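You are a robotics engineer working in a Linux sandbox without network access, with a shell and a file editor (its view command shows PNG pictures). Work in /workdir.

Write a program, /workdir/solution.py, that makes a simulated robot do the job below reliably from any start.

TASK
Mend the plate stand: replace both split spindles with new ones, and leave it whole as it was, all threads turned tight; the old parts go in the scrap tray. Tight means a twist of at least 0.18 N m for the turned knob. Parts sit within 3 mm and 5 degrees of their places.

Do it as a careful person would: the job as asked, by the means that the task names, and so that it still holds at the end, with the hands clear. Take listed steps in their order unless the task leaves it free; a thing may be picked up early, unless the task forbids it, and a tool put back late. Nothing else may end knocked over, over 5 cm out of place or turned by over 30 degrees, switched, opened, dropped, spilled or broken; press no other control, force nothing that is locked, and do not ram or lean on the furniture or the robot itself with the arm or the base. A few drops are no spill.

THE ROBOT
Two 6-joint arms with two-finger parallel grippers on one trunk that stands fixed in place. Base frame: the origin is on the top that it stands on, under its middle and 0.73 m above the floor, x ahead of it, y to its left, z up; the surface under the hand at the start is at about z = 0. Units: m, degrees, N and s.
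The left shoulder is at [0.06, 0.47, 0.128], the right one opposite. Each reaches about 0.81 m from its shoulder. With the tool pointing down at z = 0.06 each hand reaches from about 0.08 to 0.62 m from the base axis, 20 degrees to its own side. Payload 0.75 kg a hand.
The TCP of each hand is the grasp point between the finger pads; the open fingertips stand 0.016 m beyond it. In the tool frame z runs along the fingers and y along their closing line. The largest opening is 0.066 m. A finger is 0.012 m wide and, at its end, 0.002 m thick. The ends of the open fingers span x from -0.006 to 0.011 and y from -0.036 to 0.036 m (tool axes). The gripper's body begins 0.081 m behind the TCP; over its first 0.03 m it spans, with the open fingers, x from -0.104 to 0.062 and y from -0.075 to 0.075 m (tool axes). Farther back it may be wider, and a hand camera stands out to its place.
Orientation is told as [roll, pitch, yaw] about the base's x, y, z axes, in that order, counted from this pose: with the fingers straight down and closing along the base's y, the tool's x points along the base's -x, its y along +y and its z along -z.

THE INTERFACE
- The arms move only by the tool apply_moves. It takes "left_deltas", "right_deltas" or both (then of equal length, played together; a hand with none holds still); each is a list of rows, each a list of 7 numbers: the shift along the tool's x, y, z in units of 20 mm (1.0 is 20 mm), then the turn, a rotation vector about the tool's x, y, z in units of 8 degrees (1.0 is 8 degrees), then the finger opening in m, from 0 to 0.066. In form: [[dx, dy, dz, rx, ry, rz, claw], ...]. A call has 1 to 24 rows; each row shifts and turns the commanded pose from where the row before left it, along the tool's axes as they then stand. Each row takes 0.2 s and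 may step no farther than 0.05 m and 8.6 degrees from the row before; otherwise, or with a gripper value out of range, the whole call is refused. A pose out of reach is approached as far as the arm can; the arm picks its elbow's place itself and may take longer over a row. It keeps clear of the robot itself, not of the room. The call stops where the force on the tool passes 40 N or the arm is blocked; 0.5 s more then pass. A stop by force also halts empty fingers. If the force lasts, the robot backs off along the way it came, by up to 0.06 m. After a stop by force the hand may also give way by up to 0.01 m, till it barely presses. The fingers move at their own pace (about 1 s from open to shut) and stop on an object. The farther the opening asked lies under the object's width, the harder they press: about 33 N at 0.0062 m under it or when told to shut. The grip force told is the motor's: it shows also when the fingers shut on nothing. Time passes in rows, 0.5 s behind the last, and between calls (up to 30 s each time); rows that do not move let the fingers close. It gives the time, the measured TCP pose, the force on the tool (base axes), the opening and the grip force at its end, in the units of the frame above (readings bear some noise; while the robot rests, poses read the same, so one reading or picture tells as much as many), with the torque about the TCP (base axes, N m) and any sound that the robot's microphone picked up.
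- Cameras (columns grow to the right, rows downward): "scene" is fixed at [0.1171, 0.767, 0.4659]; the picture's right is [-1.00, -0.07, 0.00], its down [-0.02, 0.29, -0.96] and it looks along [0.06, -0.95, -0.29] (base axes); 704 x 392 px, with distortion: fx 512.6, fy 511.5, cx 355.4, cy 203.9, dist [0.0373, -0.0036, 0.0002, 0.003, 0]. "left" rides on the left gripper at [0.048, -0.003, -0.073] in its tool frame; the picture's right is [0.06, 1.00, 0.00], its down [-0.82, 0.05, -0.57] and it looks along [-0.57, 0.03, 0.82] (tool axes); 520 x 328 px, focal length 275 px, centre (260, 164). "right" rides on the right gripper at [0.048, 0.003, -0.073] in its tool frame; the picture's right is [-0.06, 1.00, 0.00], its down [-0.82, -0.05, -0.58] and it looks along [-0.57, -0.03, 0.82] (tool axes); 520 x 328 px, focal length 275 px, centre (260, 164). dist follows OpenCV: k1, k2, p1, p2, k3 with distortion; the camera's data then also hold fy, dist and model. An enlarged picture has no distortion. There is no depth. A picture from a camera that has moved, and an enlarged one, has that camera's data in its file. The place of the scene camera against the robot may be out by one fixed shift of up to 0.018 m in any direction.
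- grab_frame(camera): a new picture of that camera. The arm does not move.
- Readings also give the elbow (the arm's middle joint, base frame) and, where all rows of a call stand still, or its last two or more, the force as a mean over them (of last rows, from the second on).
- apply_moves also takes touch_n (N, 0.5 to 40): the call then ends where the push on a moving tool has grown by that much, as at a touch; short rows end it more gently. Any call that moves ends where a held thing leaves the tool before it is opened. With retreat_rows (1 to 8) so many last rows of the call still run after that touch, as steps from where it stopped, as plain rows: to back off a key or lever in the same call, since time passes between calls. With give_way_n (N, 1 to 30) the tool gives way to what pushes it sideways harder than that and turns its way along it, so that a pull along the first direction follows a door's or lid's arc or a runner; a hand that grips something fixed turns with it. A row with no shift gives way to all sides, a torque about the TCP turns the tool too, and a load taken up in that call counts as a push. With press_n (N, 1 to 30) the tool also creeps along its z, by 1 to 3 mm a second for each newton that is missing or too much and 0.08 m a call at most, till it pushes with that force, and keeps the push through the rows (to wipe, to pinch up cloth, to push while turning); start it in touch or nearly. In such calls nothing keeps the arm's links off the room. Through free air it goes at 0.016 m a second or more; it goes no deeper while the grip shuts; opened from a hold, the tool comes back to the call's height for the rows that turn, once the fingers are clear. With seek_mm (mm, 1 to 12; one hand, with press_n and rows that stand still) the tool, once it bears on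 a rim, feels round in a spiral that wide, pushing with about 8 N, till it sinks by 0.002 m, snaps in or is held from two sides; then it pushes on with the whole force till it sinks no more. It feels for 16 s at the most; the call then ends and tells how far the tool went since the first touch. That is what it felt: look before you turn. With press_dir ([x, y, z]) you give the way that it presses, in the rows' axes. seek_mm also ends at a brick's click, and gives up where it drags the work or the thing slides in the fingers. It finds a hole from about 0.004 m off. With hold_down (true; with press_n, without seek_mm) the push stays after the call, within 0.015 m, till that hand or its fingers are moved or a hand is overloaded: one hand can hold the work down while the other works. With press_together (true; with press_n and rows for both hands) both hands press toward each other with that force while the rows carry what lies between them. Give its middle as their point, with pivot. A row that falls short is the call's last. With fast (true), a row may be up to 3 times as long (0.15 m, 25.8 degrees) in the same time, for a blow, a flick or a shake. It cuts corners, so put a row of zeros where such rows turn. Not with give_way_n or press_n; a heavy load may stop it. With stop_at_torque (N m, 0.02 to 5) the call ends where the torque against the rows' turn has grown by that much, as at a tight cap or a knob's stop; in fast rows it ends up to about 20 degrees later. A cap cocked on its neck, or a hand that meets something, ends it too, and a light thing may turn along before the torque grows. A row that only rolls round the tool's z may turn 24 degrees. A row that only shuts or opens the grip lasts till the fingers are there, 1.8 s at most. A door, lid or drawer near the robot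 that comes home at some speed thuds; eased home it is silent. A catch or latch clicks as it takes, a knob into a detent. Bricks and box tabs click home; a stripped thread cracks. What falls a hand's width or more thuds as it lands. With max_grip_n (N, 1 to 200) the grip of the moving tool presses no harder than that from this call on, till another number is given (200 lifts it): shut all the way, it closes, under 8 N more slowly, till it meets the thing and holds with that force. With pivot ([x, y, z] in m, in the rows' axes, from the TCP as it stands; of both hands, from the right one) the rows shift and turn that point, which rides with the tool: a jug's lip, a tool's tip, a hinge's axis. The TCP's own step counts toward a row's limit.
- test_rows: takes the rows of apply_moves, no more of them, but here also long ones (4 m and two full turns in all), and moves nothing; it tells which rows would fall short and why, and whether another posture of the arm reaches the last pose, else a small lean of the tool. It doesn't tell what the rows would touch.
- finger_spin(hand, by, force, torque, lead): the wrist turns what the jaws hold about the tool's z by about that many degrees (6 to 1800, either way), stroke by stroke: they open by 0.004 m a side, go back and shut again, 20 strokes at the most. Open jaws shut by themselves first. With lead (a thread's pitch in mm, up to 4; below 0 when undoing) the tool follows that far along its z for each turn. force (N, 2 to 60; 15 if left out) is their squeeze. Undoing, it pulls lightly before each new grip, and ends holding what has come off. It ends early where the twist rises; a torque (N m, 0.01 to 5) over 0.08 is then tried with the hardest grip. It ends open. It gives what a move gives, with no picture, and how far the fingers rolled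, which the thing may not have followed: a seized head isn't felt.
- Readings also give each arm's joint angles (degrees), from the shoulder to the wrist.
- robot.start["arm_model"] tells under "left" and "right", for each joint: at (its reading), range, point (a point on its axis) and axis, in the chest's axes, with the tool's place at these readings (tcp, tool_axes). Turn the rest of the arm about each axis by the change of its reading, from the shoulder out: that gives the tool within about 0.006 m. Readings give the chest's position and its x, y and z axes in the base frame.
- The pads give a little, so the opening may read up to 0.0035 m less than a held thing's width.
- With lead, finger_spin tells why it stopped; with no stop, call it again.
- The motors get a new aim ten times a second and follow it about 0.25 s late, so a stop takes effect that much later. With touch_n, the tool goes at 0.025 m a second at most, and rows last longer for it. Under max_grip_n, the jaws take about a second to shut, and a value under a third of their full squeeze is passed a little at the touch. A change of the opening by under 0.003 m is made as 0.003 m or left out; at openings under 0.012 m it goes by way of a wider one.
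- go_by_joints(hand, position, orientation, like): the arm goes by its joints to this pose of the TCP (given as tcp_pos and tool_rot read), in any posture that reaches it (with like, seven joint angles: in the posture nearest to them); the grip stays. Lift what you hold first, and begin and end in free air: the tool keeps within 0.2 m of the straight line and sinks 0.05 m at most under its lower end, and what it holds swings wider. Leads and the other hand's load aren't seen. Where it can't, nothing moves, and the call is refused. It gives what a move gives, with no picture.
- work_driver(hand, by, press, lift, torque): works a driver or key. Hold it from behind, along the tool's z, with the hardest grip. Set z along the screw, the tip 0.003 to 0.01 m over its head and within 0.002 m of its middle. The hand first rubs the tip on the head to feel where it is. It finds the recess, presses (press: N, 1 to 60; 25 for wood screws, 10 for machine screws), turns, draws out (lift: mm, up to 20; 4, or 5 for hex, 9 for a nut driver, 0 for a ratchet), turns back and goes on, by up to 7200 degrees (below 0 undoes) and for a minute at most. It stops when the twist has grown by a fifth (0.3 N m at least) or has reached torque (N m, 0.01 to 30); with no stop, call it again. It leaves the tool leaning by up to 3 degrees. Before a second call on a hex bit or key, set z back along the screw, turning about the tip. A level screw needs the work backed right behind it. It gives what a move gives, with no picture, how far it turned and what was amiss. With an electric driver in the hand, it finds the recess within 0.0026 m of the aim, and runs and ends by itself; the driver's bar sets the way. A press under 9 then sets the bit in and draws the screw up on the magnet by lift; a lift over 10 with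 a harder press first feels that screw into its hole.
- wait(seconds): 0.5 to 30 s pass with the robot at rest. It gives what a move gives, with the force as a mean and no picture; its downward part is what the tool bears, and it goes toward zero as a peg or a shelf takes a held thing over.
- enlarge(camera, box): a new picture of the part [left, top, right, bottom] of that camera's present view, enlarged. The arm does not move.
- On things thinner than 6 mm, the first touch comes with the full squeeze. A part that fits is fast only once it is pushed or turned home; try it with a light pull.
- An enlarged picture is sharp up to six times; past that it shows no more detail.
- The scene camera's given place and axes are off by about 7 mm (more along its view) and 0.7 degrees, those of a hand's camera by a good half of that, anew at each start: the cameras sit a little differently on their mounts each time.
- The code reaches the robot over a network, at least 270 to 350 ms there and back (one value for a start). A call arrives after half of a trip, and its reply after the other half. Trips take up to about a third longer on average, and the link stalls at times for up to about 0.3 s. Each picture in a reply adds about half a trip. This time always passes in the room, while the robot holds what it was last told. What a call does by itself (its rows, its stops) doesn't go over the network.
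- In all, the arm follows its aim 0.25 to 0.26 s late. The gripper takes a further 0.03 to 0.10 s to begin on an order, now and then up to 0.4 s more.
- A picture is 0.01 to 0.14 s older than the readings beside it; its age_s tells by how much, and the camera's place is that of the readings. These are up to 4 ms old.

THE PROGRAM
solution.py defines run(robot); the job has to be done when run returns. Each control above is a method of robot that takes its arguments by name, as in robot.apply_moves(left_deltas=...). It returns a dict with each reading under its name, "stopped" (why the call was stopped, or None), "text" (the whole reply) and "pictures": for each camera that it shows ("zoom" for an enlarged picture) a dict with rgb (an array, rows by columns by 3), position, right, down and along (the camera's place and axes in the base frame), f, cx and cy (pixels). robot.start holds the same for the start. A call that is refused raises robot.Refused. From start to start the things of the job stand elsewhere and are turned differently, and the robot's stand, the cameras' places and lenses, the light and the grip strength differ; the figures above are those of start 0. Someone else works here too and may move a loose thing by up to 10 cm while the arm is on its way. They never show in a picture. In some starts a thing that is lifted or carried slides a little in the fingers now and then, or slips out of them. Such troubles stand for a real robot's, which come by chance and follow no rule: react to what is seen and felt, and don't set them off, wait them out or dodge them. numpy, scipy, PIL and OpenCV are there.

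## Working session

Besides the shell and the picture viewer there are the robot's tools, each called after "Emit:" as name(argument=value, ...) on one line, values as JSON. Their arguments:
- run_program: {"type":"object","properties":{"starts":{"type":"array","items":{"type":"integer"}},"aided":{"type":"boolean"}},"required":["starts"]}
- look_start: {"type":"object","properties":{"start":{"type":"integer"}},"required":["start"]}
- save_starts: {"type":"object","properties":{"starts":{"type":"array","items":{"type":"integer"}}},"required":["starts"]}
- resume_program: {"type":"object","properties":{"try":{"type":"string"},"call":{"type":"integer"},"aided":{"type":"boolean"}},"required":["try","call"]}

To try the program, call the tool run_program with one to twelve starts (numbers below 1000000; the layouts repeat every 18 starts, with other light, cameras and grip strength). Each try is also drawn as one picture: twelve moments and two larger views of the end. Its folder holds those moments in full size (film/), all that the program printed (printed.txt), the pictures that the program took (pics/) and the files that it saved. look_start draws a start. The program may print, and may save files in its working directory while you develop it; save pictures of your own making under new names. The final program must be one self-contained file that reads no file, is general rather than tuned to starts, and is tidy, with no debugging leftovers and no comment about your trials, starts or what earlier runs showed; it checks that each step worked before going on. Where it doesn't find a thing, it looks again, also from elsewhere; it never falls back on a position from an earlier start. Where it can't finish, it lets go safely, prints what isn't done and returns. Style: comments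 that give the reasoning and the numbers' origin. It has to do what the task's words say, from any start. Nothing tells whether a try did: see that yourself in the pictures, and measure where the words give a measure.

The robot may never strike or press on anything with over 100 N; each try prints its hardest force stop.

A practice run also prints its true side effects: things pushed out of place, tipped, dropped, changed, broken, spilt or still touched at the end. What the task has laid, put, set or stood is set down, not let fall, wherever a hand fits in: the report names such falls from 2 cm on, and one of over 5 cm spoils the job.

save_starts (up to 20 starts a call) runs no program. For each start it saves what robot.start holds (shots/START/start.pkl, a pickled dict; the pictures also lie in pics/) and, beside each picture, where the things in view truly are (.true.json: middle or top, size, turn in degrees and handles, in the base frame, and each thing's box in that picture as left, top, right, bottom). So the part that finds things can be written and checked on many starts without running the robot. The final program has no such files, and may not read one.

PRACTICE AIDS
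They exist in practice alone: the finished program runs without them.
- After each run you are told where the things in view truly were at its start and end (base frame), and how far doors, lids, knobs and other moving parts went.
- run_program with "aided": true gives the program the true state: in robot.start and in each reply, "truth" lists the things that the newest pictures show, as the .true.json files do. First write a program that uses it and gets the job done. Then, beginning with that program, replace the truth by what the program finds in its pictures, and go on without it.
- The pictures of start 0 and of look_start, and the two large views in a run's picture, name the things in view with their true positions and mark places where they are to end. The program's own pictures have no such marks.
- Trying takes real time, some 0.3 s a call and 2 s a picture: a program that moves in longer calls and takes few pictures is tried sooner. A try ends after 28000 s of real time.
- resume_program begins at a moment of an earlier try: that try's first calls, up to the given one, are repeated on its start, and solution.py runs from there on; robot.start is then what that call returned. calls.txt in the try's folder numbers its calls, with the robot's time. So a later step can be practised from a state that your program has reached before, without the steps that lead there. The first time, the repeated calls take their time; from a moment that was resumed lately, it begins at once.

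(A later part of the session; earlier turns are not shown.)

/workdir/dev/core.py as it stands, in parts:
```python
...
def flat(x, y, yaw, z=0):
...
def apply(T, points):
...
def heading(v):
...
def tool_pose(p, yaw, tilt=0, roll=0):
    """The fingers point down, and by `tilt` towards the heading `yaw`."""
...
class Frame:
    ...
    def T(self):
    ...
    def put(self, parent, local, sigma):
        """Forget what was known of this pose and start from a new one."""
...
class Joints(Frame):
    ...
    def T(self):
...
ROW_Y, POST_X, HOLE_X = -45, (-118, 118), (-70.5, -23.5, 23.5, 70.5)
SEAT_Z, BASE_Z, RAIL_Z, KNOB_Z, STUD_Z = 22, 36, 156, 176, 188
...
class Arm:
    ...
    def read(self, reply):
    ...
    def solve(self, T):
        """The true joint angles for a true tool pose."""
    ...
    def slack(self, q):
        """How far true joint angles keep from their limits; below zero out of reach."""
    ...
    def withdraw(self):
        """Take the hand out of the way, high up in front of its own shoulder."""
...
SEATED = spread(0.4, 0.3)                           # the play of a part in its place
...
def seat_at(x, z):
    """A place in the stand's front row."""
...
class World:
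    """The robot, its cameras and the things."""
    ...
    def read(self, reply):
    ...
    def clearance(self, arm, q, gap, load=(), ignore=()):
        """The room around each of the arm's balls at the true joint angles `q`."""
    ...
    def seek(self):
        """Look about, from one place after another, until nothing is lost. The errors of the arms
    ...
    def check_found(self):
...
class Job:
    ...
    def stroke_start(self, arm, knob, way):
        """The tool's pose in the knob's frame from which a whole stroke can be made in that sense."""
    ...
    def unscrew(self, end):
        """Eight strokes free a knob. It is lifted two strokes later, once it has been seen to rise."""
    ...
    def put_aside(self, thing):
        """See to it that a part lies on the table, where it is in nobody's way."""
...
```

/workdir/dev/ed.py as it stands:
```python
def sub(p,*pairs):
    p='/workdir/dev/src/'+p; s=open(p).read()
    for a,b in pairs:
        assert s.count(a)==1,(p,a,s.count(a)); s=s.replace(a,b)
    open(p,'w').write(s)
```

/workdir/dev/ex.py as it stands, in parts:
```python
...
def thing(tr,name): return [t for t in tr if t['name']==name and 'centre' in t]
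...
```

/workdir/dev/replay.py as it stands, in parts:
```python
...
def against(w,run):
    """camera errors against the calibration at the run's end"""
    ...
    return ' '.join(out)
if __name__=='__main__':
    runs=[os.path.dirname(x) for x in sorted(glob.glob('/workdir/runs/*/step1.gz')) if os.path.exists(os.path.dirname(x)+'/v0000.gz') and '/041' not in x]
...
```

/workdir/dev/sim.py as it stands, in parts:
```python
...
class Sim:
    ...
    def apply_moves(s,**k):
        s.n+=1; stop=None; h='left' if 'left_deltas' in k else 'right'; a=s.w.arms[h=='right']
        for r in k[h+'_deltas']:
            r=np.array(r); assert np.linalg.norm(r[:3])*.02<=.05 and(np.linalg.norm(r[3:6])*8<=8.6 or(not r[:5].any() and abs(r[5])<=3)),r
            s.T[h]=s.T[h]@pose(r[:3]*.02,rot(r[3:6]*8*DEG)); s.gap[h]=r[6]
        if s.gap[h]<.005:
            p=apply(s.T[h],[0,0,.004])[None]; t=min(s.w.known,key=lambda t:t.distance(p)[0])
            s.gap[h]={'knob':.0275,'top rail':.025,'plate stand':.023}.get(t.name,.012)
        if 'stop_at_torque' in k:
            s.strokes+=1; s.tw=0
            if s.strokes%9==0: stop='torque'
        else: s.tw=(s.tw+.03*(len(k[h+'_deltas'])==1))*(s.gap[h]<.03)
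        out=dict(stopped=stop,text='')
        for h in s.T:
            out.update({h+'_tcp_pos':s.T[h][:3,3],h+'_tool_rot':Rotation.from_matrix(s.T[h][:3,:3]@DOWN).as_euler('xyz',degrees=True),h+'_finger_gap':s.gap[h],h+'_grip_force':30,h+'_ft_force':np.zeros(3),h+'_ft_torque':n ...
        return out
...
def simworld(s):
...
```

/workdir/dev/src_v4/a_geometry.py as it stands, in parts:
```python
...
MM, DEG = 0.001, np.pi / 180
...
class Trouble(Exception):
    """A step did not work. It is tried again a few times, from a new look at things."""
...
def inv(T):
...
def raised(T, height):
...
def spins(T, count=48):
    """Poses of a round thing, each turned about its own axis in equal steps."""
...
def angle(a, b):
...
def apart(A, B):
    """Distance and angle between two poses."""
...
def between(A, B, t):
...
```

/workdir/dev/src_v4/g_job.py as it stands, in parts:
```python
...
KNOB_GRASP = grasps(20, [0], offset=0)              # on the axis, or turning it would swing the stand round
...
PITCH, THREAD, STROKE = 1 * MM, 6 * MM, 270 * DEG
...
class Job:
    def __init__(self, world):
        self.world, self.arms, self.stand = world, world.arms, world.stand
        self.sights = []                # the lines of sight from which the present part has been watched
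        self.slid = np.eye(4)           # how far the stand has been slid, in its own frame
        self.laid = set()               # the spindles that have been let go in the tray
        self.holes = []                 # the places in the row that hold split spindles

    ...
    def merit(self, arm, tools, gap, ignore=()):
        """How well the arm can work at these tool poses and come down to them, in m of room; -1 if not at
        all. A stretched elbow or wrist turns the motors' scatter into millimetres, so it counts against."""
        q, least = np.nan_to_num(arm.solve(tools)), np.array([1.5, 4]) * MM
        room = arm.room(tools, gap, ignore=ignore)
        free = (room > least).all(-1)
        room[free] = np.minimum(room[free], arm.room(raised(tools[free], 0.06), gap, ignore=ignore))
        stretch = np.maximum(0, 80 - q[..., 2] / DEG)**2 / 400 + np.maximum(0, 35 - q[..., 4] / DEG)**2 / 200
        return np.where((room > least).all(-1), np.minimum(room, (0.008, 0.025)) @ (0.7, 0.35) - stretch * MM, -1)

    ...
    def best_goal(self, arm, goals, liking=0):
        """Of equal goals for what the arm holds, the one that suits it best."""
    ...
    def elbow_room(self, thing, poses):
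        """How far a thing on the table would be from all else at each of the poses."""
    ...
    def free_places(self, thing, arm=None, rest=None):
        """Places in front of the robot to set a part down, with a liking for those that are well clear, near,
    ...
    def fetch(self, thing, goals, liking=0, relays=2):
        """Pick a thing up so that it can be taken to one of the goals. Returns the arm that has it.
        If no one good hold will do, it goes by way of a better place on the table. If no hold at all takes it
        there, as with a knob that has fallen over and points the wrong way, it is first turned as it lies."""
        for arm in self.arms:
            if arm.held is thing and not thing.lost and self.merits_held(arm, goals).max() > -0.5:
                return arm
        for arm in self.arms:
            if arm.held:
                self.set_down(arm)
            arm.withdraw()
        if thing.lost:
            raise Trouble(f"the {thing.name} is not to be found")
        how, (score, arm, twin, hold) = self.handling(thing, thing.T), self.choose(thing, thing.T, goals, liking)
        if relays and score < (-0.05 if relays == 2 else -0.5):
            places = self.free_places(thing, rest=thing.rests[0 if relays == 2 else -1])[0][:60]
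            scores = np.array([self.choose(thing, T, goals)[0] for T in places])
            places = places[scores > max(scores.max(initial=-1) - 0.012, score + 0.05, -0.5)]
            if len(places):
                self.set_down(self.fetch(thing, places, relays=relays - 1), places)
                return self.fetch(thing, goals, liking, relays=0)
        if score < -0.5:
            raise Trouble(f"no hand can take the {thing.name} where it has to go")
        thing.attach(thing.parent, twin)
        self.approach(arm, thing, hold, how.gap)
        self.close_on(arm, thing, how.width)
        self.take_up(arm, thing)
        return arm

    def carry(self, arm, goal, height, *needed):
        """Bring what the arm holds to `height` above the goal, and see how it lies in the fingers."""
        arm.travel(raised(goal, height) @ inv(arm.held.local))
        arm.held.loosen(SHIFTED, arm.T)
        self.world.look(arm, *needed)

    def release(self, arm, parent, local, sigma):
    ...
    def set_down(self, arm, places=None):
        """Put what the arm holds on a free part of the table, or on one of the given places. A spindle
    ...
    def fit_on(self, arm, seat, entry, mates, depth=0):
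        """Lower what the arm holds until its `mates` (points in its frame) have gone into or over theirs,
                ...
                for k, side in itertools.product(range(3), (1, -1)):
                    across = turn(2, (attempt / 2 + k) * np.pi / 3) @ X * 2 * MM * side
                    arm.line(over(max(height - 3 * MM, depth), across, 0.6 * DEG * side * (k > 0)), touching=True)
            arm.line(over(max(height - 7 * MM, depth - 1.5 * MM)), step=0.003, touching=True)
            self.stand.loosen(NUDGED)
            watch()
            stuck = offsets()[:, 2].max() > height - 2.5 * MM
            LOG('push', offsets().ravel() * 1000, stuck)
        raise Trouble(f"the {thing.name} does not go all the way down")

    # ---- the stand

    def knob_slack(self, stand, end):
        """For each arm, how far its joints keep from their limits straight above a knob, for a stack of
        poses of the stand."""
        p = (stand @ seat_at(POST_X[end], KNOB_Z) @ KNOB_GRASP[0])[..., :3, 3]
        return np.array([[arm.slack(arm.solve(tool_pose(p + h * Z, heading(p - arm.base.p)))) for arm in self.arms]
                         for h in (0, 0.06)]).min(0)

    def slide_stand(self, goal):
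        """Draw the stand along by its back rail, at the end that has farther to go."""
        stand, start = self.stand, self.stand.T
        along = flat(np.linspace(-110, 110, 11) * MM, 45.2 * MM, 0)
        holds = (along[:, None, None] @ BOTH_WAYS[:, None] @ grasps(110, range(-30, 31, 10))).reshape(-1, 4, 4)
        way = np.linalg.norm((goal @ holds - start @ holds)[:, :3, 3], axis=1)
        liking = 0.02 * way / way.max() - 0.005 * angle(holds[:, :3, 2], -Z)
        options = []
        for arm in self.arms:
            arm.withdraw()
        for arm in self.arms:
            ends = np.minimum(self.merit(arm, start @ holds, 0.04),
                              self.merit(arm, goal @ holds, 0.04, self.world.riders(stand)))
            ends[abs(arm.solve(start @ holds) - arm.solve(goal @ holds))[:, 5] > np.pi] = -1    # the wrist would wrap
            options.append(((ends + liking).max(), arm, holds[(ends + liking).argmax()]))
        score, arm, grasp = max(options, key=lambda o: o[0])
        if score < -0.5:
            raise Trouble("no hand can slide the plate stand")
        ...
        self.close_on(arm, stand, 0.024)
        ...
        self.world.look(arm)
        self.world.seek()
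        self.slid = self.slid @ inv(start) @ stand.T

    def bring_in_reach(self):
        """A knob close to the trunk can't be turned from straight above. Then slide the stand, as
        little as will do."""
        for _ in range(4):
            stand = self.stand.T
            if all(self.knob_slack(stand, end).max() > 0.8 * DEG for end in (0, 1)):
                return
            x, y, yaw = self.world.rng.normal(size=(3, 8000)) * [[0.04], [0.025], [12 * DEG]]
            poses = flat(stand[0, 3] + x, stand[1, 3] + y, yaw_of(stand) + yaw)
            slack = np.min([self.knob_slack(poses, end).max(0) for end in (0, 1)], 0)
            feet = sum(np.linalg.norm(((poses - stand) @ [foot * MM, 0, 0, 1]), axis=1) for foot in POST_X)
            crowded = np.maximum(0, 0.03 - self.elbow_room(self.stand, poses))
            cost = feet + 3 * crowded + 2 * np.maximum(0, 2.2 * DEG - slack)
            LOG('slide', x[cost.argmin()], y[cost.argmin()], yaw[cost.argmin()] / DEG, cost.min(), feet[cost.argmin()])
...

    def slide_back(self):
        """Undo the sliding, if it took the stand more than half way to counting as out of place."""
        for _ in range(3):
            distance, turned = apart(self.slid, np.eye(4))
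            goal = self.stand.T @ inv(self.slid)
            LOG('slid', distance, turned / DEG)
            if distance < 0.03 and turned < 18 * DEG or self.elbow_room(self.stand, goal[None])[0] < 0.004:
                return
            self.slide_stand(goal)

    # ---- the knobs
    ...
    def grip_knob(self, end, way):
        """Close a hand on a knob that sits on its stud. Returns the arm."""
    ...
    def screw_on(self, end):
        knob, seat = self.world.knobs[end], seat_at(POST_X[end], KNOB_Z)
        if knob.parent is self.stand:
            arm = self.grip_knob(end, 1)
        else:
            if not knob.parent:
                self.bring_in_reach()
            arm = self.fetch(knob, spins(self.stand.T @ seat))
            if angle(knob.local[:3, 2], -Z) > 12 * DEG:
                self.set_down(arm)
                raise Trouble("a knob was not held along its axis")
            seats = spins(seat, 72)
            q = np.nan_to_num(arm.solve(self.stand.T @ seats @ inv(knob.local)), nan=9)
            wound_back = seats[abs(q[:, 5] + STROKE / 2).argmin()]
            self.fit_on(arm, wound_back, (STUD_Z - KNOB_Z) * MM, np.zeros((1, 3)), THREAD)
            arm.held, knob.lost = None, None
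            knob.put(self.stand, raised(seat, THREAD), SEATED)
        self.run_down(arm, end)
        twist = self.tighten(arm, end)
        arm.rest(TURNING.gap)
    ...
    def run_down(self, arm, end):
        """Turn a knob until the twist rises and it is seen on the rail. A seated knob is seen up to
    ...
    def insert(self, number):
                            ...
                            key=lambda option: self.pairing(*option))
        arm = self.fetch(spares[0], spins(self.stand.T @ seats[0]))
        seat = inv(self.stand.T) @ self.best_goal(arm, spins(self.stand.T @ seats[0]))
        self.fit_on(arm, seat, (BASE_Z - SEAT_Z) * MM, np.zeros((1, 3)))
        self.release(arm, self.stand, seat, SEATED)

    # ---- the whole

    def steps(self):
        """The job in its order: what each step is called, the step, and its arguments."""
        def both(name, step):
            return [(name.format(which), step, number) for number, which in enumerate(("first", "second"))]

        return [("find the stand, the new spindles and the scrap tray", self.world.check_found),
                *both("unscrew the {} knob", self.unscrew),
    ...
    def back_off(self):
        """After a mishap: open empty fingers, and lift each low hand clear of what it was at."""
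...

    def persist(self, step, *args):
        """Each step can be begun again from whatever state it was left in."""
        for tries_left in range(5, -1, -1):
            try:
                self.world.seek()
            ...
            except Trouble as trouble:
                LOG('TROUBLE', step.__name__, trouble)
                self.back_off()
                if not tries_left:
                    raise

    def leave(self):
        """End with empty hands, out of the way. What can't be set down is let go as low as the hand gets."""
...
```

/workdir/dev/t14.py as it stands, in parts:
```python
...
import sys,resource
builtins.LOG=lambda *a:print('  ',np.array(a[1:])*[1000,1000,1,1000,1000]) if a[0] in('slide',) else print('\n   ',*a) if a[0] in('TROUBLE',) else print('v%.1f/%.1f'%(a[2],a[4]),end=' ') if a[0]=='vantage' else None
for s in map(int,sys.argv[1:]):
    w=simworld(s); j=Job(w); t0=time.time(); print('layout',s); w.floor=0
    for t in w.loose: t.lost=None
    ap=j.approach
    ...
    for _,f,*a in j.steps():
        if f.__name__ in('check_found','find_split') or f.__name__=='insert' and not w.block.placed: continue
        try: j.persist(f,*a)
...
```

```bash
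cd /workdir/dev; export OPENBLAS_NUM_THREADS=1; PYTHONPATH=. python3 - <<'E'
from ed import sub
sub('g_job.py',
('''        self.slid = np.eye(4)           # how far the stand has been slid, in its own frame
''','''        self.home = None                # where the stand stood at first
        self.failures = 0               # how often the present step has failed
'''),
('''        all. A stretched elbow or wrist turns the motors' scatter into millimetres, so it counts against."""
        q, least = np.nan_to_num(arm.solve(tools)), np.array([1.5, 4]) * MM
''','''        all. A stretched elbow or wrist turns the motors' scatter into millimetres, so it counts against.
        After failures it makes do with less room: a finger that brushes a loose part does no harm."""
        q, least = np.nan_to_num(arm.solve(tools)), np.array([1.5 - self.failures, 4]) * MM
'''),
('''        self.world.seek()
        self.slid = self.slid @ inv(start) @ stand.T
''','''        self.world.seek()
'''),
('''        """A knob close to the trunk can't be turned from straight above. Then slide the stand, as
        little as will do."""
        for _ in range(4):
            stand = self.stand.T
            if all(self.knob_slack(stand, end).max() > 0.8 * DEG for end in (0, 1)):
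''','''        """A knob close to the trunk can't be turned from straight above. Then slide the stand, as
        little as will do. A degree of slack is about 5 mm; each failure asks for more."""
        need = (1.4 + 0.3 * self.failures) * DEG
        for _ in range(4):
            stand = self.stand.T
            if all(self.knob_slack(stand, end).max() > need for end in (0, 1)):
'''),
('''2 * np.maximum(0, 2.2 * DEG - slack)''','''2 * np.maximum(0, need + 1.5 * DEG - slack)'''),
('''        """Undo the sliding, if it took the stand more than half way to counting as out of place."""
        for _ in range(3):
            distance, turned = apart(self.slid, np.eye(4))
            goal = self.stand.T @ inv(self.slid)
            LOG('slid', distance, turned / DEG)
            if distance < 0.03 and turned < 18 * DEG or self.elbow_room(self.stand, goal[None])[0] < 0.004:
                return
            self.slide_stand(goal)
''','''        """Put the stand back, if the work has taken it more than half way to counting as out of place."""
        for _ in range(3):
            distance, turned = apart(self.stand.T, self.home)
            LOG('slid', distance, turned / DEG)
            if distance < 0.03 and turned < 18 * DEG:
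                return
            goals = np.array([between(self.stand.T, self.home, share) for share in (1, 0.8, 0.6)])
            self.slide_stand(goals[np.minimum(self.elbow_room(self.stand, goals), 0.004).argmax()])
'''),
('''        knob, seat = self.world.knobs[end], seat_at(POST_X[end], KNOB_Z)
        if knob.parent is self.stand:
            arm = self.grip_knob(end, 1)
        else:
            if not knob.parent:
                self.bring_in_reach()
            arm = self.fetch(knob, spins(self.stand.T @ seat))
            if angle(knob.local[:3, 2], -Z) > 12 * DEG:
                self.set_down(arm)
                raise Trouble("a knob was not held along its axis")
            seats = spins(seat, 72)
            q = np.nan_to_num(arm.solve(self.stand.T @ seats @ inv(knob.local)), nan=9)
            wound_back = seats[abs(q[:, 5] + STROKE / 2).argmin()]
            self.fit_on(arm, wound_back, (STUD_Z - KNOB_Z) * MM, np.zeros((1, 3)), THREAD)
            arm.held, knob.lost = None, None
            knob.put(self.stand, raised(seat, THREAD), SEATED)
        self.run_down(arm, end)
''','''        """A knob may swing in the fingers as it is set on its stud, and a slanting hand would hit the rail
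        as it turns. So the knob is let go there and taken anew from straight above."""
        knob = self.world.knobs[end]
        if knob.parent is not self.stand:
            if not knob.parent:
                self.bring_in_reach()
            self.put_in(knob, seat_at(POST_X[end], KNOB_Z), (STUD_Z - KNOB_Z) * MM, THREAD)
        arm = self.grip_knob(end, 1)
        self.run_down(arm, end)
'''),
('''        arm = self.fetch(spares[0], spins(self.stand.T @ seats[0]))
        seat = inv(self.stand.T) @ self.best_goal(arm, spins(self.stand.T @ seats[0]))
        self.fit_on(arm, seat, (BASE_Z - SEAT_Z) * MM, np.zeros((1, 3)))
        self.release(arm, self.stand, seat, SEATED)
''','''        self.put_in(spares[0], seats[0], (BASE_Z - SEAT_Z) * MM)
'''),
('''        raise Trouble(f"the {thing.name} does not go all the way down")
''','''        raise Trouble(f"the {thing.name} does not go all the way down")

    def put_in(self, thing, seat, entry, depth=0):
        """Fetch a round part and leave it in its seat, turned about its axis as suits the arm."""
        arm = self.fetch(thing, spins(self.stand.T @ seat))
        seat = inv(self.stand.T) @ self.best_goal(arm, spins(self.stand.T @ seat))
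        self.fit_on(arm, seat, entry, np.zeros((1, 3)), depth)
        self.release(arm, self.stand, raised(seat, depth), SEATED)
'''),
('''    # ---- the whole
''','''    # ---- the whole

    def begin(self):
        self.world.check_found()
        self.home = self.stand.T
'''),
('''scrap tray", self.world.check_found),''','''scrap tray", self.begin),'''),
('''    def persist(self, step, *args):
        """Each step can be begun again from whatever state it was left in."""
        for tries_left in range(5, -1, -1):
''','''    def persist(self, step, *args):
        """Each step can be begun again from whatever state it was left in."""
        for self.failures in itertools.count():
'''),
('''                LOG('TROUBLE', step.__name__, trouble)
                self.back_off()
                if not tries_left:
                    raise
''','''                LOG('TROUBLE', step.__name__, trouble)
                self.back_off()
                if self.failures == 6:
                    raise
                print(f"Trying again: {trouble}.")
'''),
)
E
grep -n "def spins" -A8 src/a_geometry.py; grep -n "def between" -A8 src/a_geometry.py;  grep -n "def apart" -A8 src/a_geometry.py
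```

```text
78:def spins(T, count=48):
79-    """Poses of a round thing, each turned about its own axis in equal steps."""
80-    return (T[..., None, :, :] @ flat(0, 0, np.arange(count) * 2 * np.pi / count)).reshape(-1, 4, 4)
81-
82-
83-def angle(a, b):
84-    return np.arccos(np.clip((unit(a) * unit(b)).sum(-1), -1, 1))
85-
86-
92:def between(A, B, t):
93-    R = A[:3, :3] @ rot(t * rotvec(A[:3, :3].T @ B[:3, :3]))
94-    return pose((1 - t) * A[:3, 3] + t * B[:3, 3], R)
95-
96-
97-def adjoint(T):
98-    """Maps a small shift and turn in the frame T to one about the world's origin."""
99-    R = T[:3, :3]
100-    return np.block([[R, np.cross(T[:3, 3], R.T).T], [np.zeros((3, 3)), R]])
87:def apart(A, B):
88-    """Distance and angle between two poses."""
89-    return np.linalg.norm(A[:3, 3] - B[:3, 3]), np.linalg.norm(rotvec(A[:3, :3].T @ B[:3, :3]))
90-
91-
92-def between(A, B, t):
93-    R = A[:3, :3] @ rot(t * rotvec(A[:3, :3].T @ B[:3, :3]))
94-    return pose((1 - t) * A[:3, 3] + t * B[:3, 3], R)
95-
```

```bash
cd /workdir/dev; export OPENBLAS_NUM_THREADS=1; PYTHONPATH=. python3 - <<'E'
from ed import sub
sub('g_job.py',
('''        for self.failures in itertools.count():
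            try:
''','''        self.failures = 0
        while True:
            try:
'''),
('''                if self.failures == 6:
                    raise
''','''                self.failures += 1
                if self.failures == 7:
                    raise
'''),
('''        if score < -0.5:
            raise Trouble(f"no hand can take the {thing.name} where it has to go")
''','''        if score < -0.5:
            if relays == 2:
                self.make_way(thing)
            raise Trouble(f"no hand can take the {thing.name} where it has to go")
'''),
('''    def carry(self, arm, goal, height, *needed):
''','''    def make_way(self, thing):
        """Move the knobs that lie on the table so near a thing that they may keep the fingers from it."""
        for knob in self.world.knobs:
            if knob is not thing and not knob.parent and thing.distance(knob.middle) < 0.06:
                self.set_down(self.fetch(knob, self.free_places(knob)[0], relays=0))

    def carry(self, arm, goal, height, *needed):
'''),
('''        After failures it makes do with less room: a finger that brushes a loose part does no harm."""
        q, least = np.nan_to_num(arm.solve(tools)), np.array([1.5 - self.failures, 4]) * MM
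''','''        After failures it makes do with less room, since the balls that stand for a finger are ample."""
        q, least = np.nan_to_num(arm.solve(tools)), np.array([1.5 - 0.6 * self.failures, 4]) * MM
'''),
)
E
python3 build.py
python3 - <<'E'
import re
s=open('/workdir/dev/sim.py').read()
s=s.replace("""        if 'stop_at_torque' in k:
            s.strokes+=1""","""        if k.get('stop_at_torque',1)<.3:
            s.strokes+=1""")
open('/workdir/dev/sim.py','w').write(s)
s=open('/workdir/dev/t14.py').read()
s=s.replace("w.floor=0\n","w.floor=0; w.anchored={a.camera for a in w.arms}; j.home=w.stand.T; World.calibrate=lambda *a:None\n").replace("'check_found'","'begin'").replace("if a[0] in('slide',)","if a[0] in('slide',) else print(' ',*a) if a[0]=='slid'")
open('/workdir/dev/t14.py','w').write(s)
E
(timeout 560 python3 t14.py 16 17 3 14 > /tmp/a.txt 2>&1 &  timeout 560 python3 t14.py 1 12 15 5 > /tmp/b.txt 2>&1; wait); cat /tmp/a.txt /tmp/b.txt
```

```text
layout 16
   [ 9.79 -1.64 -6.07 38.29 25.06]
 plate r 0 m14; knob l 0 m13; knob r 0 m14; top r r 15 m13; old s r 40 m14; old s r 40 m14; new s r 45 m14;v3.7/0.9  new s l 10 m14;v3.4/1.0  top r r 15 m12;v3.5/0.9  knob l 0 m14;v3.7/0.8  knob l 0 m14; knob r 0 m14;v3.6/0.6  knob r 0 m14;  slid 0.0099231692156314 6.067089919669949

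   calls 417 cpu 28 rss 120
layout 17
   [20.46  1.8  -8.91 41.13 41.13]
 plate r 0 m14; knob l 0 m13; knob r 0 m14; top r l 35 m14; old s r 40 m13; old s r 60 m14; new s l 30 m14;v3.4/0.5  new s l 25 m14;v3.3/0.6  top r l 35 m12;v3.4/0.8  knob l 0 m14;v3.6/0.8  knob l 0 m14; knob r 0 m14;v3.5/0.5  knob r 0 m14;  slid 0.02053784807350913 8.905579241719131

   calls 413 cpu 24 rss 124
layout 3
   [ 31.48  18.2  -14.13  90.82  82.63]
 plate r 0 m14; knob l 0 m13; knob r 0 m13; top r l 35 m14; old s r 40 m14; old s r 40 m14; new s l 10 m14;v3.1/0.9  new s r 45 m13;v3.7/0.9  top r l 35 m12;v3.7/0.9  knob l 0 m14;v3.5/0.5  knob l 0 m14; knob r 0 m14;v3.5/0.5  knob r 0 m14;  slid 0.03636365271495959 14.134778126439452
 plate r 0 m14;  slid 0.0 1.1917395466300781e-15

   calls 423 cpu 27 rss 127
layout 14
   [17.9  -4.65 10.32 56.12 48.81]
 plate r 0 m14; knob l 0 m12; knob r 0 m12;
    TROUBLE put_aside no free way for the right arm
Trying again: no free way for the right arm.
 top r l 25 m13; old s r 40 m14; old s r 40 m14; new s l 25 m14;v3.4/1.0  new s l 10 m14;v3.5/1.0  top r l 25 m13;v3.8/0.9  knob l 0 m14;v3.6/0.9  knob l 0 m12; knob r 0 m12;v3.4/0.4  knob r 0 m13;  slid 0.01849560654123825 10.317307848790536

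   calls 409 cpu 30 rss 130
layout 1
   [ 36.5   10.81 -19.93  82.16  82.16]
 plate l 0 m14; knob l 0 m13; knob r 0 m14; top r r 0 m14; old s r 25 m13; old s r 60 m13; new s l 5 m14;v3.2/0.8  new s l 20 m14;v3.5/0.6  top r r 0 m13;v3.7/1.0  knob l 0 m14;v3.6/0.8  knob l 0 m14; knob r 0 m14;v3.5/0.4  knob r 0 m14;  slid 0.03806856815935762 19.92874372395851
 plate r 0 m13;  slid 0.0 2.981165242752986e-15

   calls 426 cpu 24 rss 120
layout 12
   [12.26 -6.76 -5.99 32.73 32.73]
 plate l 0 m14; knob l 0 m13; knob r 0 m14; top r r 20 m14; old s r 45 m10; old s r 55 m12; new s l 5 m14;v3.4/0.9  new s l 15 m14;v3.5/0.7  top r l 35 m12;v3.5/0.8  knob l 0 m14;v3.6/0.7  knob l 0 m14; knob r 0 m14;v3.5/0.5  knob r 0 m14;  slid 0.014001226390205887 5.990428832968986

   calls 416 cpu 28 rss 125
layout 15
   [17.25  4.97  4.81 40.39 38.89]
 plate r 0 m14; knob l 0 m13; knob r 0 m13; top r l 0 m13; old s r 55 m12; old s r 45 m14; new s l 0 m14;v3.0/0.3  new s l 10 m14;v3.0/0.4  top r l 0 m13;v3.7/1.0  knob l 0 m14;v3.6/0.7  knob l 0 m14; knob r 0 m14;v3.6/0.8  knob r 0 m14;  slid 0.017953652919643622 4.807484406961851

   calls 408 cpu 26 rss 127
layout 5
 knob l 0 m9; knob l 0 m13; top r l 25 m13; old s l 50 m14; old s l 55 m14; new s l 30 m14;v3.5/0.7  new s l 35 m14;v3.5/0.8  top r l 25 m9;v3.4/0.8  knob l 0 m14;v3.7/0.6  knob l 0 m-1000;
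    TROUBLE screw_on the left hand cannot reach that place
Trying again: the left hand cannot reach that place.
 knob l 0 m-1000;
    TROUBLE screw_on the left hand cannot reach that place
Trying again: the left hand cannot reach that place.
 knob l 0 m-1000;
    TROUBLE screw_on the left hand cannot reach that place
Trying again: the left hand cannot reach that place.
 knob l 0 m-1000;
    TROUBLE screw_on the left hand cannot reach that place
Trying again: the left hand cannot reach that place.
   [-0.06  5.08 -0.71 10.52 10.52]
 plate l 0 m14; knob l 0 m10; knob l 0 m8;v3.4/0.5  knob l 0 m14;  slid 0.005075488359426503 0.7139610312965256

   calls 414 cpu 21 rss 129
```

```bash
cd /workdir/dev; export OPENBLAS_NUM_THREADS=1; cat > t78.py <<'E'
from sim import *
import sys
builtins.LOG=lambda *a:None
World.calibrate=lambda *a:None
def prep(s):
    w=simworld(s); j=Job(w); w.floor=0; w.anchored={a.camera for a in w.arms}; j.home=w.stand.T; w.overviews=9; j.holes=[0,2]; j.tray_cover=lambda:1
    for t in w.loose: t.lost=None
    return w,j
if __name__=='__main__':
    w,j=prep(5); a=w.arms[0]; k=w.knobs[0]; print(k.p,a.limits/DEG)
    for h in(0,.006,.03,.06,.066):
        g=j.stroke_start(a,k,1); q=a.solve(raised(k.T@g,h)); print(h,q/DEG,a.slack(q)/DEG)
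    w,j=prep(14); j.unscrew(0); j.unscrew(1)
    try: j.put_aside(w.rail)
    except Trouble: traceback.print_exc()
    for a in w.arms: print(a.T[:3,3],a.q/DEG,a.held and a.held.name)
E
python3 t78.py
```

```text
[0.35 0.07 0.18] [[ -76.5  -40.    28.  -170.    12.  -170. ]
 [  65.    67.   165.   170.   123.   170. ]]
0 [ -53.87   29.61   52.81    0.     97.57 -133.87] 22.63336924181182
0.006 [ -53.87   29.86   51.24    0.     98.9  -133.87] 22.63336924181182
0.03 [ -53.87   31.41   43.93    0.    104.66 -133.87] 15.927359156006986
0.06 [ -53.87   35.68   30.32    0.    114.   -133.87] 2.3169120918269637
0.066 [ -53.87   37.34   26.      0.    116.65 -133.87] -1.9959337167117162
[0.3  0.44 0.34] [ -7.13 -18.44  87.31  -0.   111.13  -7.13] None
[ 0.13 -0.27  0.07] [ 71.74 -19.41 142.85  -0.37  56.29 -84.47] NoneTraceback (most recent call last):
  File "/workdir/dev/t78.py", line 14, in <module>
    try: j.put_aside(w.rail)
         ~~~~~~~~~~~^^^^^^^^
  File "/workdir/dev/core.py", line 1881, in put_aside
    self.set_down(holder or self.fetch(thing, self.free_places(thing)[0], relays=0))
                            ~~~~~~~~~~^^^^^^^^^^^^^^^^^^^^^^^^^^^^^^^^^^^^^^^^^^^^^
  File "/workdir/dev/core.py", line 1591, in fetch
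    arm.withdraw()
    ~~~~~~~~~~~~^^
  File "/workdir/dev/core.py", line 1048, in withdraw
    self.travel(places[np.minimum(self.room(places, OPEN, self.load()).min(1), 0.06).argmax()])
    ~~~~~~~~~~~^^^^^^^^^^^^^^^^^^^^^^^^^^^^^^^^^^^^^^^^^^^^^^^^^^^^^^^^^^^^^^^^^^^^^^^^^^^^^^^^
  File "/workdir/dev/core.py", line 1037, in travel
    path = [self.q] + self.legs(self.route(goal, margin), 0.03 if self.held else 0.038)
                                ~~~~~~~~~~^^^^^^^^^^^^^^
  File "/workdir/dev/core.py", line 1069, in route
    raise Trouble(f"no free way for the {self.name} arm")
core.Trouble: no free way for the right arm
```

```bash
cd /workdir; grep -h "TROUBLE" runs/0[45]*/log.txt | sed 's/^#[0-9]* //' | sort | uniq -c | sort -rn | head -30; ls runs/0[45]*/log.txt | wc -l
```

```text
     21 TROUBLE screw_on no hand can take the knob where it has to go
     15 TROUBLE unscrew the knob is not where it was
     14 TROUBLE scrap an old spindle is not in the scrap tray
     11 TROUBLE scrap no hand can take the old spindle where it has to go
      8 TROUBLE screw_on the knob is not where it was
      6 TROUBLE replace_rail no hand can take the top rail where it has to go
      6 TROUBLE insert the new spindle is not to be found
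      5 TROUBLE replace_rail the fingers missed the top rail
      4 TROUBLE scrap the old spindle is not where it was
      4 TROUBLE replace_rail the top rail slipped out of the right hand
      4 TROUBLE insert no hand can take the new spindle where it has to go
      3 TROUBLE unscrew the knob slipped out of the left hand
      3 TROUBLE screw_on the knob slipped out of the right hand
      3 TROUBLE scrap the old spindle slipped out of the right hand
      3 TROUBLE insert the new spindle slipped out of the left hand
      2 TROUBLE unscrew the knob slipped out of the right hand
      2 TROUBLE unscrew the knob is not to be found
      2 TROUBLE screw_on the knob slipped out of the left hand
      2 TROUBLE replace_rail the top rail slipped out of the left hand
      2 TROUBLE put_aside the top rail slipped out of the right hand
      1 TROUBLE unscrew the plate stand is not where it was
      1 TROUBLE unscrew a knob stays out of reach
      1 TROUBLE replace_rail the top rail is not where it was
      1 TROUBLE replace_rail the top rail does not go all the way down
      1 TROUBLE replace_rail the plate stand is not where it was
      1 TROUBLE put_aside the top rail slipped out of the left hand
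      1 TROUBLE insert no free way for the right arm
      1 TROUBLE insert a move of the left hand was refused: row 1 steps farther than a row can; nothing moved
65
```

```bash
cd /workdir/dev; export OPENBLAS_NUM_THREADS=1; cat > t79.py <<'E'
from t78 import *
w,j=prep(14); j.unscrew(0); j.unscrew(1)
a=w.arms[1]
print([ (t.name,np.round(t.middle*1000)) for t in w.loose])
for h in np.arange(0,.25,.02):
    T=raised(a.T,h); q=a.solve(T); c=w.clearance(a,q[None],a.gap); print(round(h,2),q/DEG,round(c.min()*1000,1),c.argmin())
E
python3 t79.py
```

```text
[('plate stand', array([264., -80.,  94.])), ('knob', array([198., 124.,  18.])), ('knob', array([ 126., -273.,   18.])), ('scrap tray', array([ 310., -305.,   16.])), ('spindle block', array([339., 130.,  11.])), ('leaflet', array([684.,   9.,  92.]))]
0.0 [ 71.74 -19.41 142.85  -0.37  56.29 -84.47] 16.5 11
0.02 [ 71.74 -21.94 140.44  -0.36  61.24 -84.5 ] 16.4 48
0.04 [ 71.74 -24.03 137.79  -0.34  65.97 -84.54] 6.0 48
0.06 [ 71.74 -25.7  134.93  -0.33  70.51 -84.57] -2.2 48
0.08 [ 71.74 -27.   131.87  -0.32  74.86 -84.59] -8.6 48
0.1 [ 71.74 -27.95 128.62  -0.32  79.06 -84.62] -13.2 48
0.12 [ 71.74 -28.57 125.19  -0.31  83.11 -84.64] -16.2 48
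0.14 [ 71.74 -28.9  121.59  -0.31  87.04 -84.66] -17.8 48
0.16 [ 71.74 -28.95 117.81  -0.31  90.88 -84.68] -18.1 48
0.18 [ 71.74 -28.75 113.84  -0.31  94.64 -84.7 ] -17.1 48
0.2 [ 71.74 -28.3  109.68  -0.32  98.35 -84.72] -14.9 48
0.22 [ 71.74 -27.62 105.31  -0.32 102.04 -84.74] -11.6 48
0.24 [ 71.74 -26.7  100.72  -0.32 105.71 -84.76] -7.1 48
```

```bash
cd /workdir/dev; export OPENBLAS_NUM_THREADS=1; PYTHONPATH=. python3 - <<'E'
from ed import sub
sub('g_job.py',
('''    def knob_slack(self, stand, end):
        """For each arm, how far its joints keep from their limits straight above a knob, for a stack of
        poses of the stand."""
        p = (stand @ seat_at(POST_X[end], KNOB_Z) @ KNOB_GRASP[0])[..., :3, 3]
        return np.array([[arm.slack(arm.solve(tool_pose(p + h * Z, heading(p - arm.base.p)))) for arm in self.arms]
                         for h in (0, 0.06)]).min(0)
''','''    def knob_slack(self, stand, end, play=0):
        """For each arm, how far its joints keep from their limits on the way straight down to a knob, which
        may be off its place by `play`, for a stack of poses of the stand."""
        p = (stand @ seat_at(POST_X[end], KNOB_Z) @ KNOB_GRASP[0])[..., :3, 3]
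        spots = [p + off for off in itertools.product((-play, play), (-play, play), (0, 0.06 + THREAD))]
        return np.array([[arm.slack(arm.solve(tool_pose(spot, heading(spot - arm.base.p)))) for arm in self.arms]
                         for spot in spots]).min(0)
'''),
('''        """A knob close to the trunk can't be turned from straight above. Then slide the stand, as
        little as will do. A degree of slack is about 5 mm; each failure asks for more."""
        need = (1.4 + 0.3 * self.failures) * DEG
        for _ in range(4):
            stand = self.stand.T
            if all(self.knob_slack(stand, end).max() > need for end in (0, 1)):
''','''        """A knob close to the trunk, or far out, can't be turned from straight above. Then slide the stand,
        as little as will do. The work makes it wander by some millimetres; each failure asks for more play."""
        play = (6 + 1.5 * self.failures) * MM
        for _ in range(4):
            stand = self.stand.T
            if all(self.knob_slack(stand, end, play).max() > 0 for end in (0, 1)):
'''),
('''            slack = np.min([self.knob_slack(poses, end).max(0) for end in (0, 1)], 0)
''','''            slack = np.min([self.knob_slack(poses, end, play + 8 * MM).max(0) for end in (0, 1)], 0)
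'''),
('''2 * np.maximum(0, need + 1.5 * DEG - slack)''','''2 * np.maximum(0, -slack)'''),
)
E
python3 build.py
(timeout 560 python3 t14.py 16 17 3 14 0 2 4 6 7 > /tmp/a.txt 2>&1 &  timeout 560 python3 t14.py 1 12 15 5 8 9 10 11 13 > /tmp/b.txt 2>&1; wait); cat /tmp/a.txt /tmp/b.txt
```

```text
layout 16
   [ 4.3   6.16 -3.12 33.85 19.11]
 plate r 0 m14; knob l 0 m10; knob r 0 m14; top r r 25 m13; old s r 40 m13; old s r 40 m14; new s r 45 m14;v3.5/0.9  new s l 15 m14;v3.5/1.0  top r r 25 m12;v3.5/0.9  knob l 0 m14;v3.6/0.7  knob l 0 m11; knob r 0 m14;v3.6/0.6  knob r 0 m14;  slid 0.007511583611688969 3.12403955898274

   calls 414 cpu 24 rss 120
layout 17
   [17.75 -1.54 -7.43 37.77 36.66]
 plate r 0 m14; knob l 0 m10; knob r 0 m14; top r l 40 m12; old s r 40 m13; old s r 60 m14; new s l 35 m14;v3.4/0.6  new s l 25 m14;v3.3/0.6  top r l 40 m12;v3.5/0.7  knob l 0 m14;v3.6/0.7  knob l 0 m11; knob r 0 m14;v3.6/0.6  knob r 0 m14;  slid 0.01781352555379841 7.428456221286722

   calls 414 cpu 20 rss 125
layout 3
   [ 32.23  13.1  -10.98  76.51  72.97]
 plate r 0 m14; knob l 0 m10; knob r 0 m14; top r l 40 m12; old s r 40 m14; old s r 40 m14; new s l 10 m14;v3.2/0.9  new s r 50 m14;v3.6/0.9  top r l 40 m12;v3.7/1.0  knob l 0 m14;v3.5/0.5  knob l 0 m11; knob r 0 m14;v3.6/0.6  knob r 0 m14;  slid 0.03479578775952898 10.978886001614363
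 plate r 0 m14;  slid 0.0 3.966008762641988e-16

   calls 424 cpu 22 rss 127
layout 14
   [11.27  3.   17.05 72.64 72.64]
 plate r 0 m14; knob l 0 m13; knob r 0 m13; top r l 15 m13; old s r 40 m14; old s r 40 m14; new s l 25 m14;v3.4/0.9  new s l 5 m14;v3.3/0.7  top r l 15 m13;v3.7/0.9  knob l 0 m14;v3.4/0.5  knob l 0 m14; knob r 0 m14;v3.5/0.5  knob r 0 m14;  slid 0.011658377859802444 17.049840661428192

   calls 414 cpu 25 rss 130
layout 0
 knob l 0 m12; knob r 0 m14; top r r 0 m13; old s r 45 m10; old s r 45 m14; new s l 15 m14;v3.7/0.8  new s r 40 m14;v3.6/0.9  top r r 0 m13;v3.3/0.5  knob l 0 m14;v3.4/0.5  knob l 0 m13; knob r 0 m14;v3.4/0.6  knob r 0 m14;  slid 0.0 0.0

   calls 400 cpu 19 rss 130
layout 2
 knob l 0 m13; knob r 0 m14; top r l 5 m13; old s r 60 m11; old s r 40 m14; new s l 30 m14;v3.3/0.5  new s l 50 m14;v3.4/1.0  top r l 5 m13;v3.6/0.9  knob l 0 m14;v3.5/0.5  knob l 0 m14; knob r 0 m14;v3.5/0.5  knob r 0 m14;  slid 0.0 0.0

   calls 405 cpu 20 rss 130
layout 4
 knob l 0 m13; knob r 0 m14; top r r 0 m13; old s r 35 m12; old s r 10 m14; new s l 30 m14;v3.7/0.8  new s l 10 m14;v3.4/0.6  top r r 0 m13;v3.7/0.9  knob l 0 m14;v3.6/0.7  knob l 0 m14; knob r 0 m14;v3.3/0.4  knob r 0 m14;  slid 0.0 0.0

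   calls 402 cpu 31 rss 130
layout 6
 knob l 0 m13; knob r 0 m14; top r r 0 m14; old s r 15 m14; old s r 35 m12; new s l 25 m14;v3.6/0.9  new s l 0 m14;v3.6/0.9  top r r 0 m13;v3.6/0.9  knob l 0 m14;v3.5/0.6  knob l 0 m14; knob r 0 m14;v3.4/0.5  knob r 0 m14;  slid 0.0 0.0

   calls 403 cpu 23 rss 132
layout 7
 knob l 0 m13; knob r 0 m14; top r r 0 m14; old s r 15 m14; old s r 35 m12; new s l 25 m14;v3.6/0.8  new s l 5 m14;v3.3/0.5  top r r 0 m13;v3.7/0.9  knob l 0 m14;v3.4/0.5  knob l 0 m14; knob r 0 m14;v3.5/0.5  knob r 0 m14;  slid 0.0 0.0

   calls 399 cpu 24 rss 134
layout 1
   [ 34.44   8.05 -19.06  79.84  79.84]
 plate l 0 m14; knob l 0 m12; knob r 0 m14; top r r 0 m14; old s r 25 m13; old s r 60 m12; new s l 25 m14;v3.4/0.4  new s l 5 m14;v3.2/0.8  top r r 0 m13;v3.5/0.8  knob l 0 m14;v3.4/0.6  knob l 0 m13; knob r 0 m14;v3.5/0.5  knob r 0 m14;  slid 0.035372988865858455 19.05701203247919
 plate r 0 m13;  slid 0.0 1.510756052718097e-16

   calls 422 cpu 19 rss 120
layout 12
   [ 6.74 -6.55 -6.24 29.88 29.88]
 plate l 0 m14; knob l 0 m12; knob r 0 m14; top r r 20 m14; old s r 55 m11; old s r 55 m12; new s l 10 m14;v3.2/0.6  new s l 25 m14;v3.5/0.7  top r l 35 m12;v3.7/0.9  knob l 0 m14;v3.6/0.7  knob l 0 m13; knob r 0 m14;v3.6/0.6  knob r 0 m14;  slid 0.009397821344141839 6.2440861183951855

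   calls 410 cpu 22 rss 125
layout 15
   [10.63  4.5   5.64 38.49 30.89]
 plate r 0 m14; knob l 0 m13; knob r 0 m11; top r l 0 m13; old s r 55 m12; old s r 45 m14; new s l 0 m14;v3.0/0.4  new s l 15 m14;v3.3/0.9  top r l 0 m13;v3.8/1.0  knob l 0 m14;v3.6/0.7  knob l 0 m14; knob r 0 m14;v3.3/0.7  knob r 0 m12;  slid 0.011546552532741361 5.64264062592381

   calls 409 cpu 19 rss 127
layout 5
   [-11.84  18.24   1.99  44.24  44.24]
 plate l 0 m14; knob l 0 m13; knob l 0 m13; top r l 40 m12; old s l 50 m14; old s l 55 m14; new s l 30 m14;v3.5/0.7  new s l 35 m14;v3.5/1.0  top r l 40 m10;v3.6/0.8  knob l 0 m14;v3.5/0.4  knob l 0 m13; knob l 0 m14;v3.4/0.4  knob l 0 m14;  slid 0.02174677422920318 1.9904912630406857

   calls 414 cpu 20 rss 130
layout 8
 knob l 0 m13; knob r 0 m14; top r r 0 m14; old s r 25 m13; old s r 15 m14; new s r 15 m14;v3.4/0.7  new s l 15 m14;v3.4/0.5  top r r 0 m13;v3.4/0.8  knob l 0 m14;v3.5/0.5  knob l 0 m14; knob r 0 m14;v3.5/0.5  knob r 0 m14;  slid 0.0 0.0

   calls 405 cpu 20 rss 130
layout 9
 knob l 0 m11; knob r 0 m14; top r l 35 m12; old s r 40 m14; old s r 50 m14; new s l 35 m14;v3.5/0.6  new s l 20 m14;v3.1/0.6  top r l 35 m12;v3.5/0.7  knob l 0 m14;v3.6/0.8  knob l 0 m12; knob r 0 m14;v3.5/0.5  knob r 0 m14;  slid 0.0 0.0

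   calls 405 cpu 18 rss 130
layout 10
 knob l 0 m13; knob r 0 m13; top r r 0 m13; old s r 55 m12; old s r 40 m14; new s l 5 m14;v3.1/0.4  new s l 10 m14;v3.3/0.6  top r r 0 m13;v3.6/0.8  knob l 0 m14;v3.5/0.5  knob l 0 m14; knob r 0 m14;v3.4/0.5  knob r 0 m14;  slid 0.0 0.0

   calls 399 cpu 19 rss 130
layout 11
 knob l 0 m12; knob r 0 m13; top r r 5 m13; old s r 20 m13; old s r 50 m14; new s l 10 m14;v3.2/0.5  new s l 20 m14;v3.4/0.9  top r r 5 m12;v3.5/0.7  knob l 0 m14;v3.6/0.8  knob l 0 m13; knob r 0 m14;v3.5/0.5  knob r 0 m14;  slid 0.0 0.0

   calls 399 cpu 19 rss 130
layout 13
 knob l 0 m13; knob r 0 m14; top r r 0 m14; old s r 15 m14; old s r 40 m14; new s l 0 m14;v3.1/0.4  new s l 20 m14;v3.4/0.5  top r r 0 m13;v3.3/0.5  knob l 0 m14;v3.6/0.7  knob l 0 m14; knob r 0 m14;v3.5/0.5  knob r 0 m14;  slid 0.0 0.0

   calls 399 cpu 22 rss 130
```

```bash
cd /workdir/dev; export OPENBLAS_NUM_THREADS=1; PYTHONPATH=. python3 - <<'E'
from ed import sub
sub('g_job.py',
('''play = (6 + 1.5 * self.failures) * MM''','''play = (7 + 1.5 * self.failures) * MM'''),
('''        """Put the stand back, if the work has taken it more than half way to counting as out of place."""
        for _ in range(3):
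            distance, turned = apart(self.stand.T, self.home)
            LOG('slid', distance, turned / DEG)
            if distance < 0.03 and turned < 18 * DEG:
                return
''','''        """Put the stand back if it, or a spindle in it, is two thirds of the way to the task's 5 cm or 30 degrees."""
        spots = np.array([(0, 0, 0)] + [(x, ROW_Y, 0) for x in HOLE_X]) * MM
        for _ in range(3):
            distance = np.linalg.norm(apply(self.stand.T, spots) - apply(self.home, spots), axis=1).max()
            LOG('slid', distance, apart(self.stand.T, self.home)[1] / DEG)
            if distance < 0.033 and apart(self.stand.T, self.home)[1] < 20 * DEG:
                return
'''),
)
E
python3 build.py
cat > t80.py <<'E'
from t78 import *
builtins.LOG=lambda *a:print('   ',*a) if a[0]=='TROUBLE' else None
for kx,ky in((.34,-.376),(.325,-.36),(.32,-.34),(.245,-.36)):
    w,j=prep(17)
    for a in w.arms: a.withdraw()
    w.stand.put(None,flat(.217,-.073,-87*DEG),SEATED); w.rail.put(None,flat(.285,-.359,-88*DEG),SEATED)
    w.knobs[0].put(None,flat(.244,.185,0),SEATED); w.knobs[1].put(None,flat(kx,ky,0),SEATED)
    ap=j.approach
    def approach(arm,thing,g,gap):
        T=thing.T@g; print(f' {thing.name[:5]} {arm.name[0]} {angle(T[:3,2],-Z)/DEG:.0f} x{g[0,3]*1000:.0f} m{j.merit(arm,T[None],gap,[thing])[0]*1000:.0f}',end=';'); ap(arm,thing,g,gap)
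    j.approach=approach
    print(kx,ky)
    try: j.persist(j.replace_rail); print('ok',w.knobs[1].p)
    except Trouble as e: print('GAVE UP',e)
E
python3 t80.py
```

```text
Still running in the background as job /tmp/bash_jobs.1000/a9897caa78a2 (pid 13744).
```

```bash
cat /tmp/bash_jobs.1000/a9897caa78a2/stdout /tmp/bash_jobs.1000/a9897caa78a2/stderr; ps aux | grep t80 | head; which py-spy
```

```text
0.34 -0.376
 top r r 5 x2 m10;ok [ 0.34 -0.38  0.  ]
0.325 -0.36
    TROUBLE replace_rail no hand can take the top rail where it has to go
Trying again: no hand can take the top rail where it has to go.
    TROUBLE replace_rail no hand can take the top rail where it has to go
Trying again: no hand can take the top rail where it has to go.
    TROUBLE replace_rail no hand can take the top rail where it has to go
Trying again: no hand can take the top rail where it has to go.
    TROUBLE replace_rail no hand can take the top rail where it has to go
Trying again: no hand can take the top rail where it has to go.
    TROUBLE replace_rail no hand can take the top rail where it has to go
Trying again: no hand can take the top rail where it has to go.
    TROUBLE replace_rail no hand can take the top rail where it has to go
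Trying again: no hand can take the top rail where it has to go.
    TROUBLE replace_rail no hand can take the top rail where it has to go
GAVE UP no hand can take the top rail where it has to go
0.32 -0.34
    TROUBLE replace_rail no hand can take the top rail where it has to go
Trying again: no hand can take the top rail where it has to go.
    TROUBLE replace_rail no hand can take the top rail where it has to go
Trying again: no hand can take the top rail where it has to go.
    TROUBLE replace_rail no hand can take the top rail where it has to go
Trying again: no hand can take the top rail where it has to go.
    TROUBLE replace_rail no hand can take the top rail where it has to go
Trying again: no hand can take the top rail where it has to go.
    TROUBLE replace_rail no hand can take the top rail where it has to go
Trying again: no hand can take the top rail where it has to go.
    TROUBLE replace_rail no hand can take the top rail where it has to go
Trying again: no hand can take the top rail where it has to go.
 top r r 35 x0 m7;ok [ 0.32 -0.34  0.  ]
0.245 -0.36
    TROUBLE replace_rail no hand can take the top rail where it has to go
Trying again: no hand can take the top rail where it has to go.
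 top r r 0 x37 m13; top r r 5 x2 m13;ok [ 0.24 -0.36  0.  ]
agent    13768  0.0  0.0   4320  2620 ?        S    11:03   0:00 grep t80
which: no py-spy in (/usr/local/sbin:/usr/local/bin:/usr/sbin:/usr/bin:/sbin:/bin)
```

```bash
cd /workdir/dev; export OPENBLAS_NUM_THREADS=1; PYTHONPATH=. python3 - <<'E'
from ed import sub
sub('g_job.py',
('''            if relays == 2:
                self.make_way(thing)
''',''),
('''            raise Trouble(f"the {thing.name} is not to be found")
        how, (score''','''            raise Trouble(f"the {thing.name} is not to be found")
        if self.failures % 2 and relays == 2 and not thing.parent:
            self.make_way(thing)
        how, (score'''),
('''                self.set_down(self.fetch(knob, self.free_places(knob)[0], relays=0))
''','''                arm = self.fetch(knob, self.free_places(knob)[0], relays=0)
                self.set_down(arm)
                arm.withdraw()
'''),
)
E
python3 build.py; timeout 500 python3 t80.py; sed -n '/def fetch/,/def carry/p' src/g_job.py
```

```text
0.34 -0.376
 top r r 5 x2 m10;ok [ 0.34 -0.38  0.  ]
0.325 -0.36
    TROUBLE replace_rail no hand can take the top rail where it has to go
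Trying again: no hand can take the top rail where it has to go.
 knob r 0 x0 m14; top r r 20 x3 m13;ok [ 0.38 -0.37  0.  ]
0.32 -0.34
    TROUBLE replace_rail no hand can take the top rail where it has to go
Trying again: no hand can take the top rail where it has to go.
 knob r 0 x0 m13; top r r 20 x3 m13;ok [ 0.38 -0.37  0.  ]
0.245 -0.36
    TROUBLE replace_rail no hand can take the top rail where it has to go
Trying again: no hand can take the top rail where it has to go.
    TROUBLE replace_rail no hand can take the knob where it has to go
Trying again: no hand can take the knob where it has to go.
    TROUBLE replace_rail no hand can take the top rail where it has to go
Trying again: no hand can take the top rail where it has to go.
 knob r 0 x0 m9; top r r 20 x3 m13;ok [ 0.38 -0.37  0.  ]
    def fetch(self, thing, goals, liking=0, relays=2):
        """Pick a thing up so that it can be taken to one of the goals. Returns the arm that has it.
        If no one good hold will do, it goes by way of a better place on the table. If no hold at all takes it
        there, as with a knob that has fallen over and points the wrong way, it is first turned as it lies."""
        for arm in self.arms:
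            if arm.held is thing and not thing.lost and self.merits_held(arm, goals).max() > -0.5:
                return arm
        for arm in self.arms:
            if arm.held:
                self.set_down(arm)
            arm.withdraw()
        if thing.lost:
            raise Trouble(f"the {thing.name} is not to be found")
        if self.failures % 2 and relays == 2 and not thing.parent:
            self.make_way(thing)
        how, (score, arm, twin, hold) = self.handling(thing, thing.T), self.choose(thing, thing.T, goals, liking)
        if relays and score < (-0.05 if relays == 2 else -0.5):
            places = self.free_places(thing, rest=thing.rests[0 if relays == 2 else -1])[0][:60]
            scores = np.array([self.choose(thing, T, goals)[0] for T in places])
            places = places[scores > max(scores.max(initial=-1) - 0.012, score + 0.05, -0.5)]
            if len(places):
                self.set_down(self.fetch(thing, places, relays=relays - 1), places)
                return self.fetch(thing, goals, liking, relays=0)
        if score < -0.5:
            raise Trouble(f"no hand can take the {thing.name} where it has to go")
        thing.attach(thing.parent, twin)
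        self.approach(arm, thing, hold, how.gap)
        self.close_on(arm, thing, how.width)
        self.take_up(arm, thing)
        return arm

    def make_way(self, thing):
        """Move the knobs that lie on the table so near a thing that they may keep the fingers from it."""
        for knob in self.world.knobs:
            if knob is not thing and not knob.parent and thing.distance(knob.middle) < 0.06:
                arm = self.fetch(knob, self.free_places(knob)[0], relays=0)
                self.set_down(arm)
                arm.withdraw()

    def carry(self, arm, goal, height, *needed):
```

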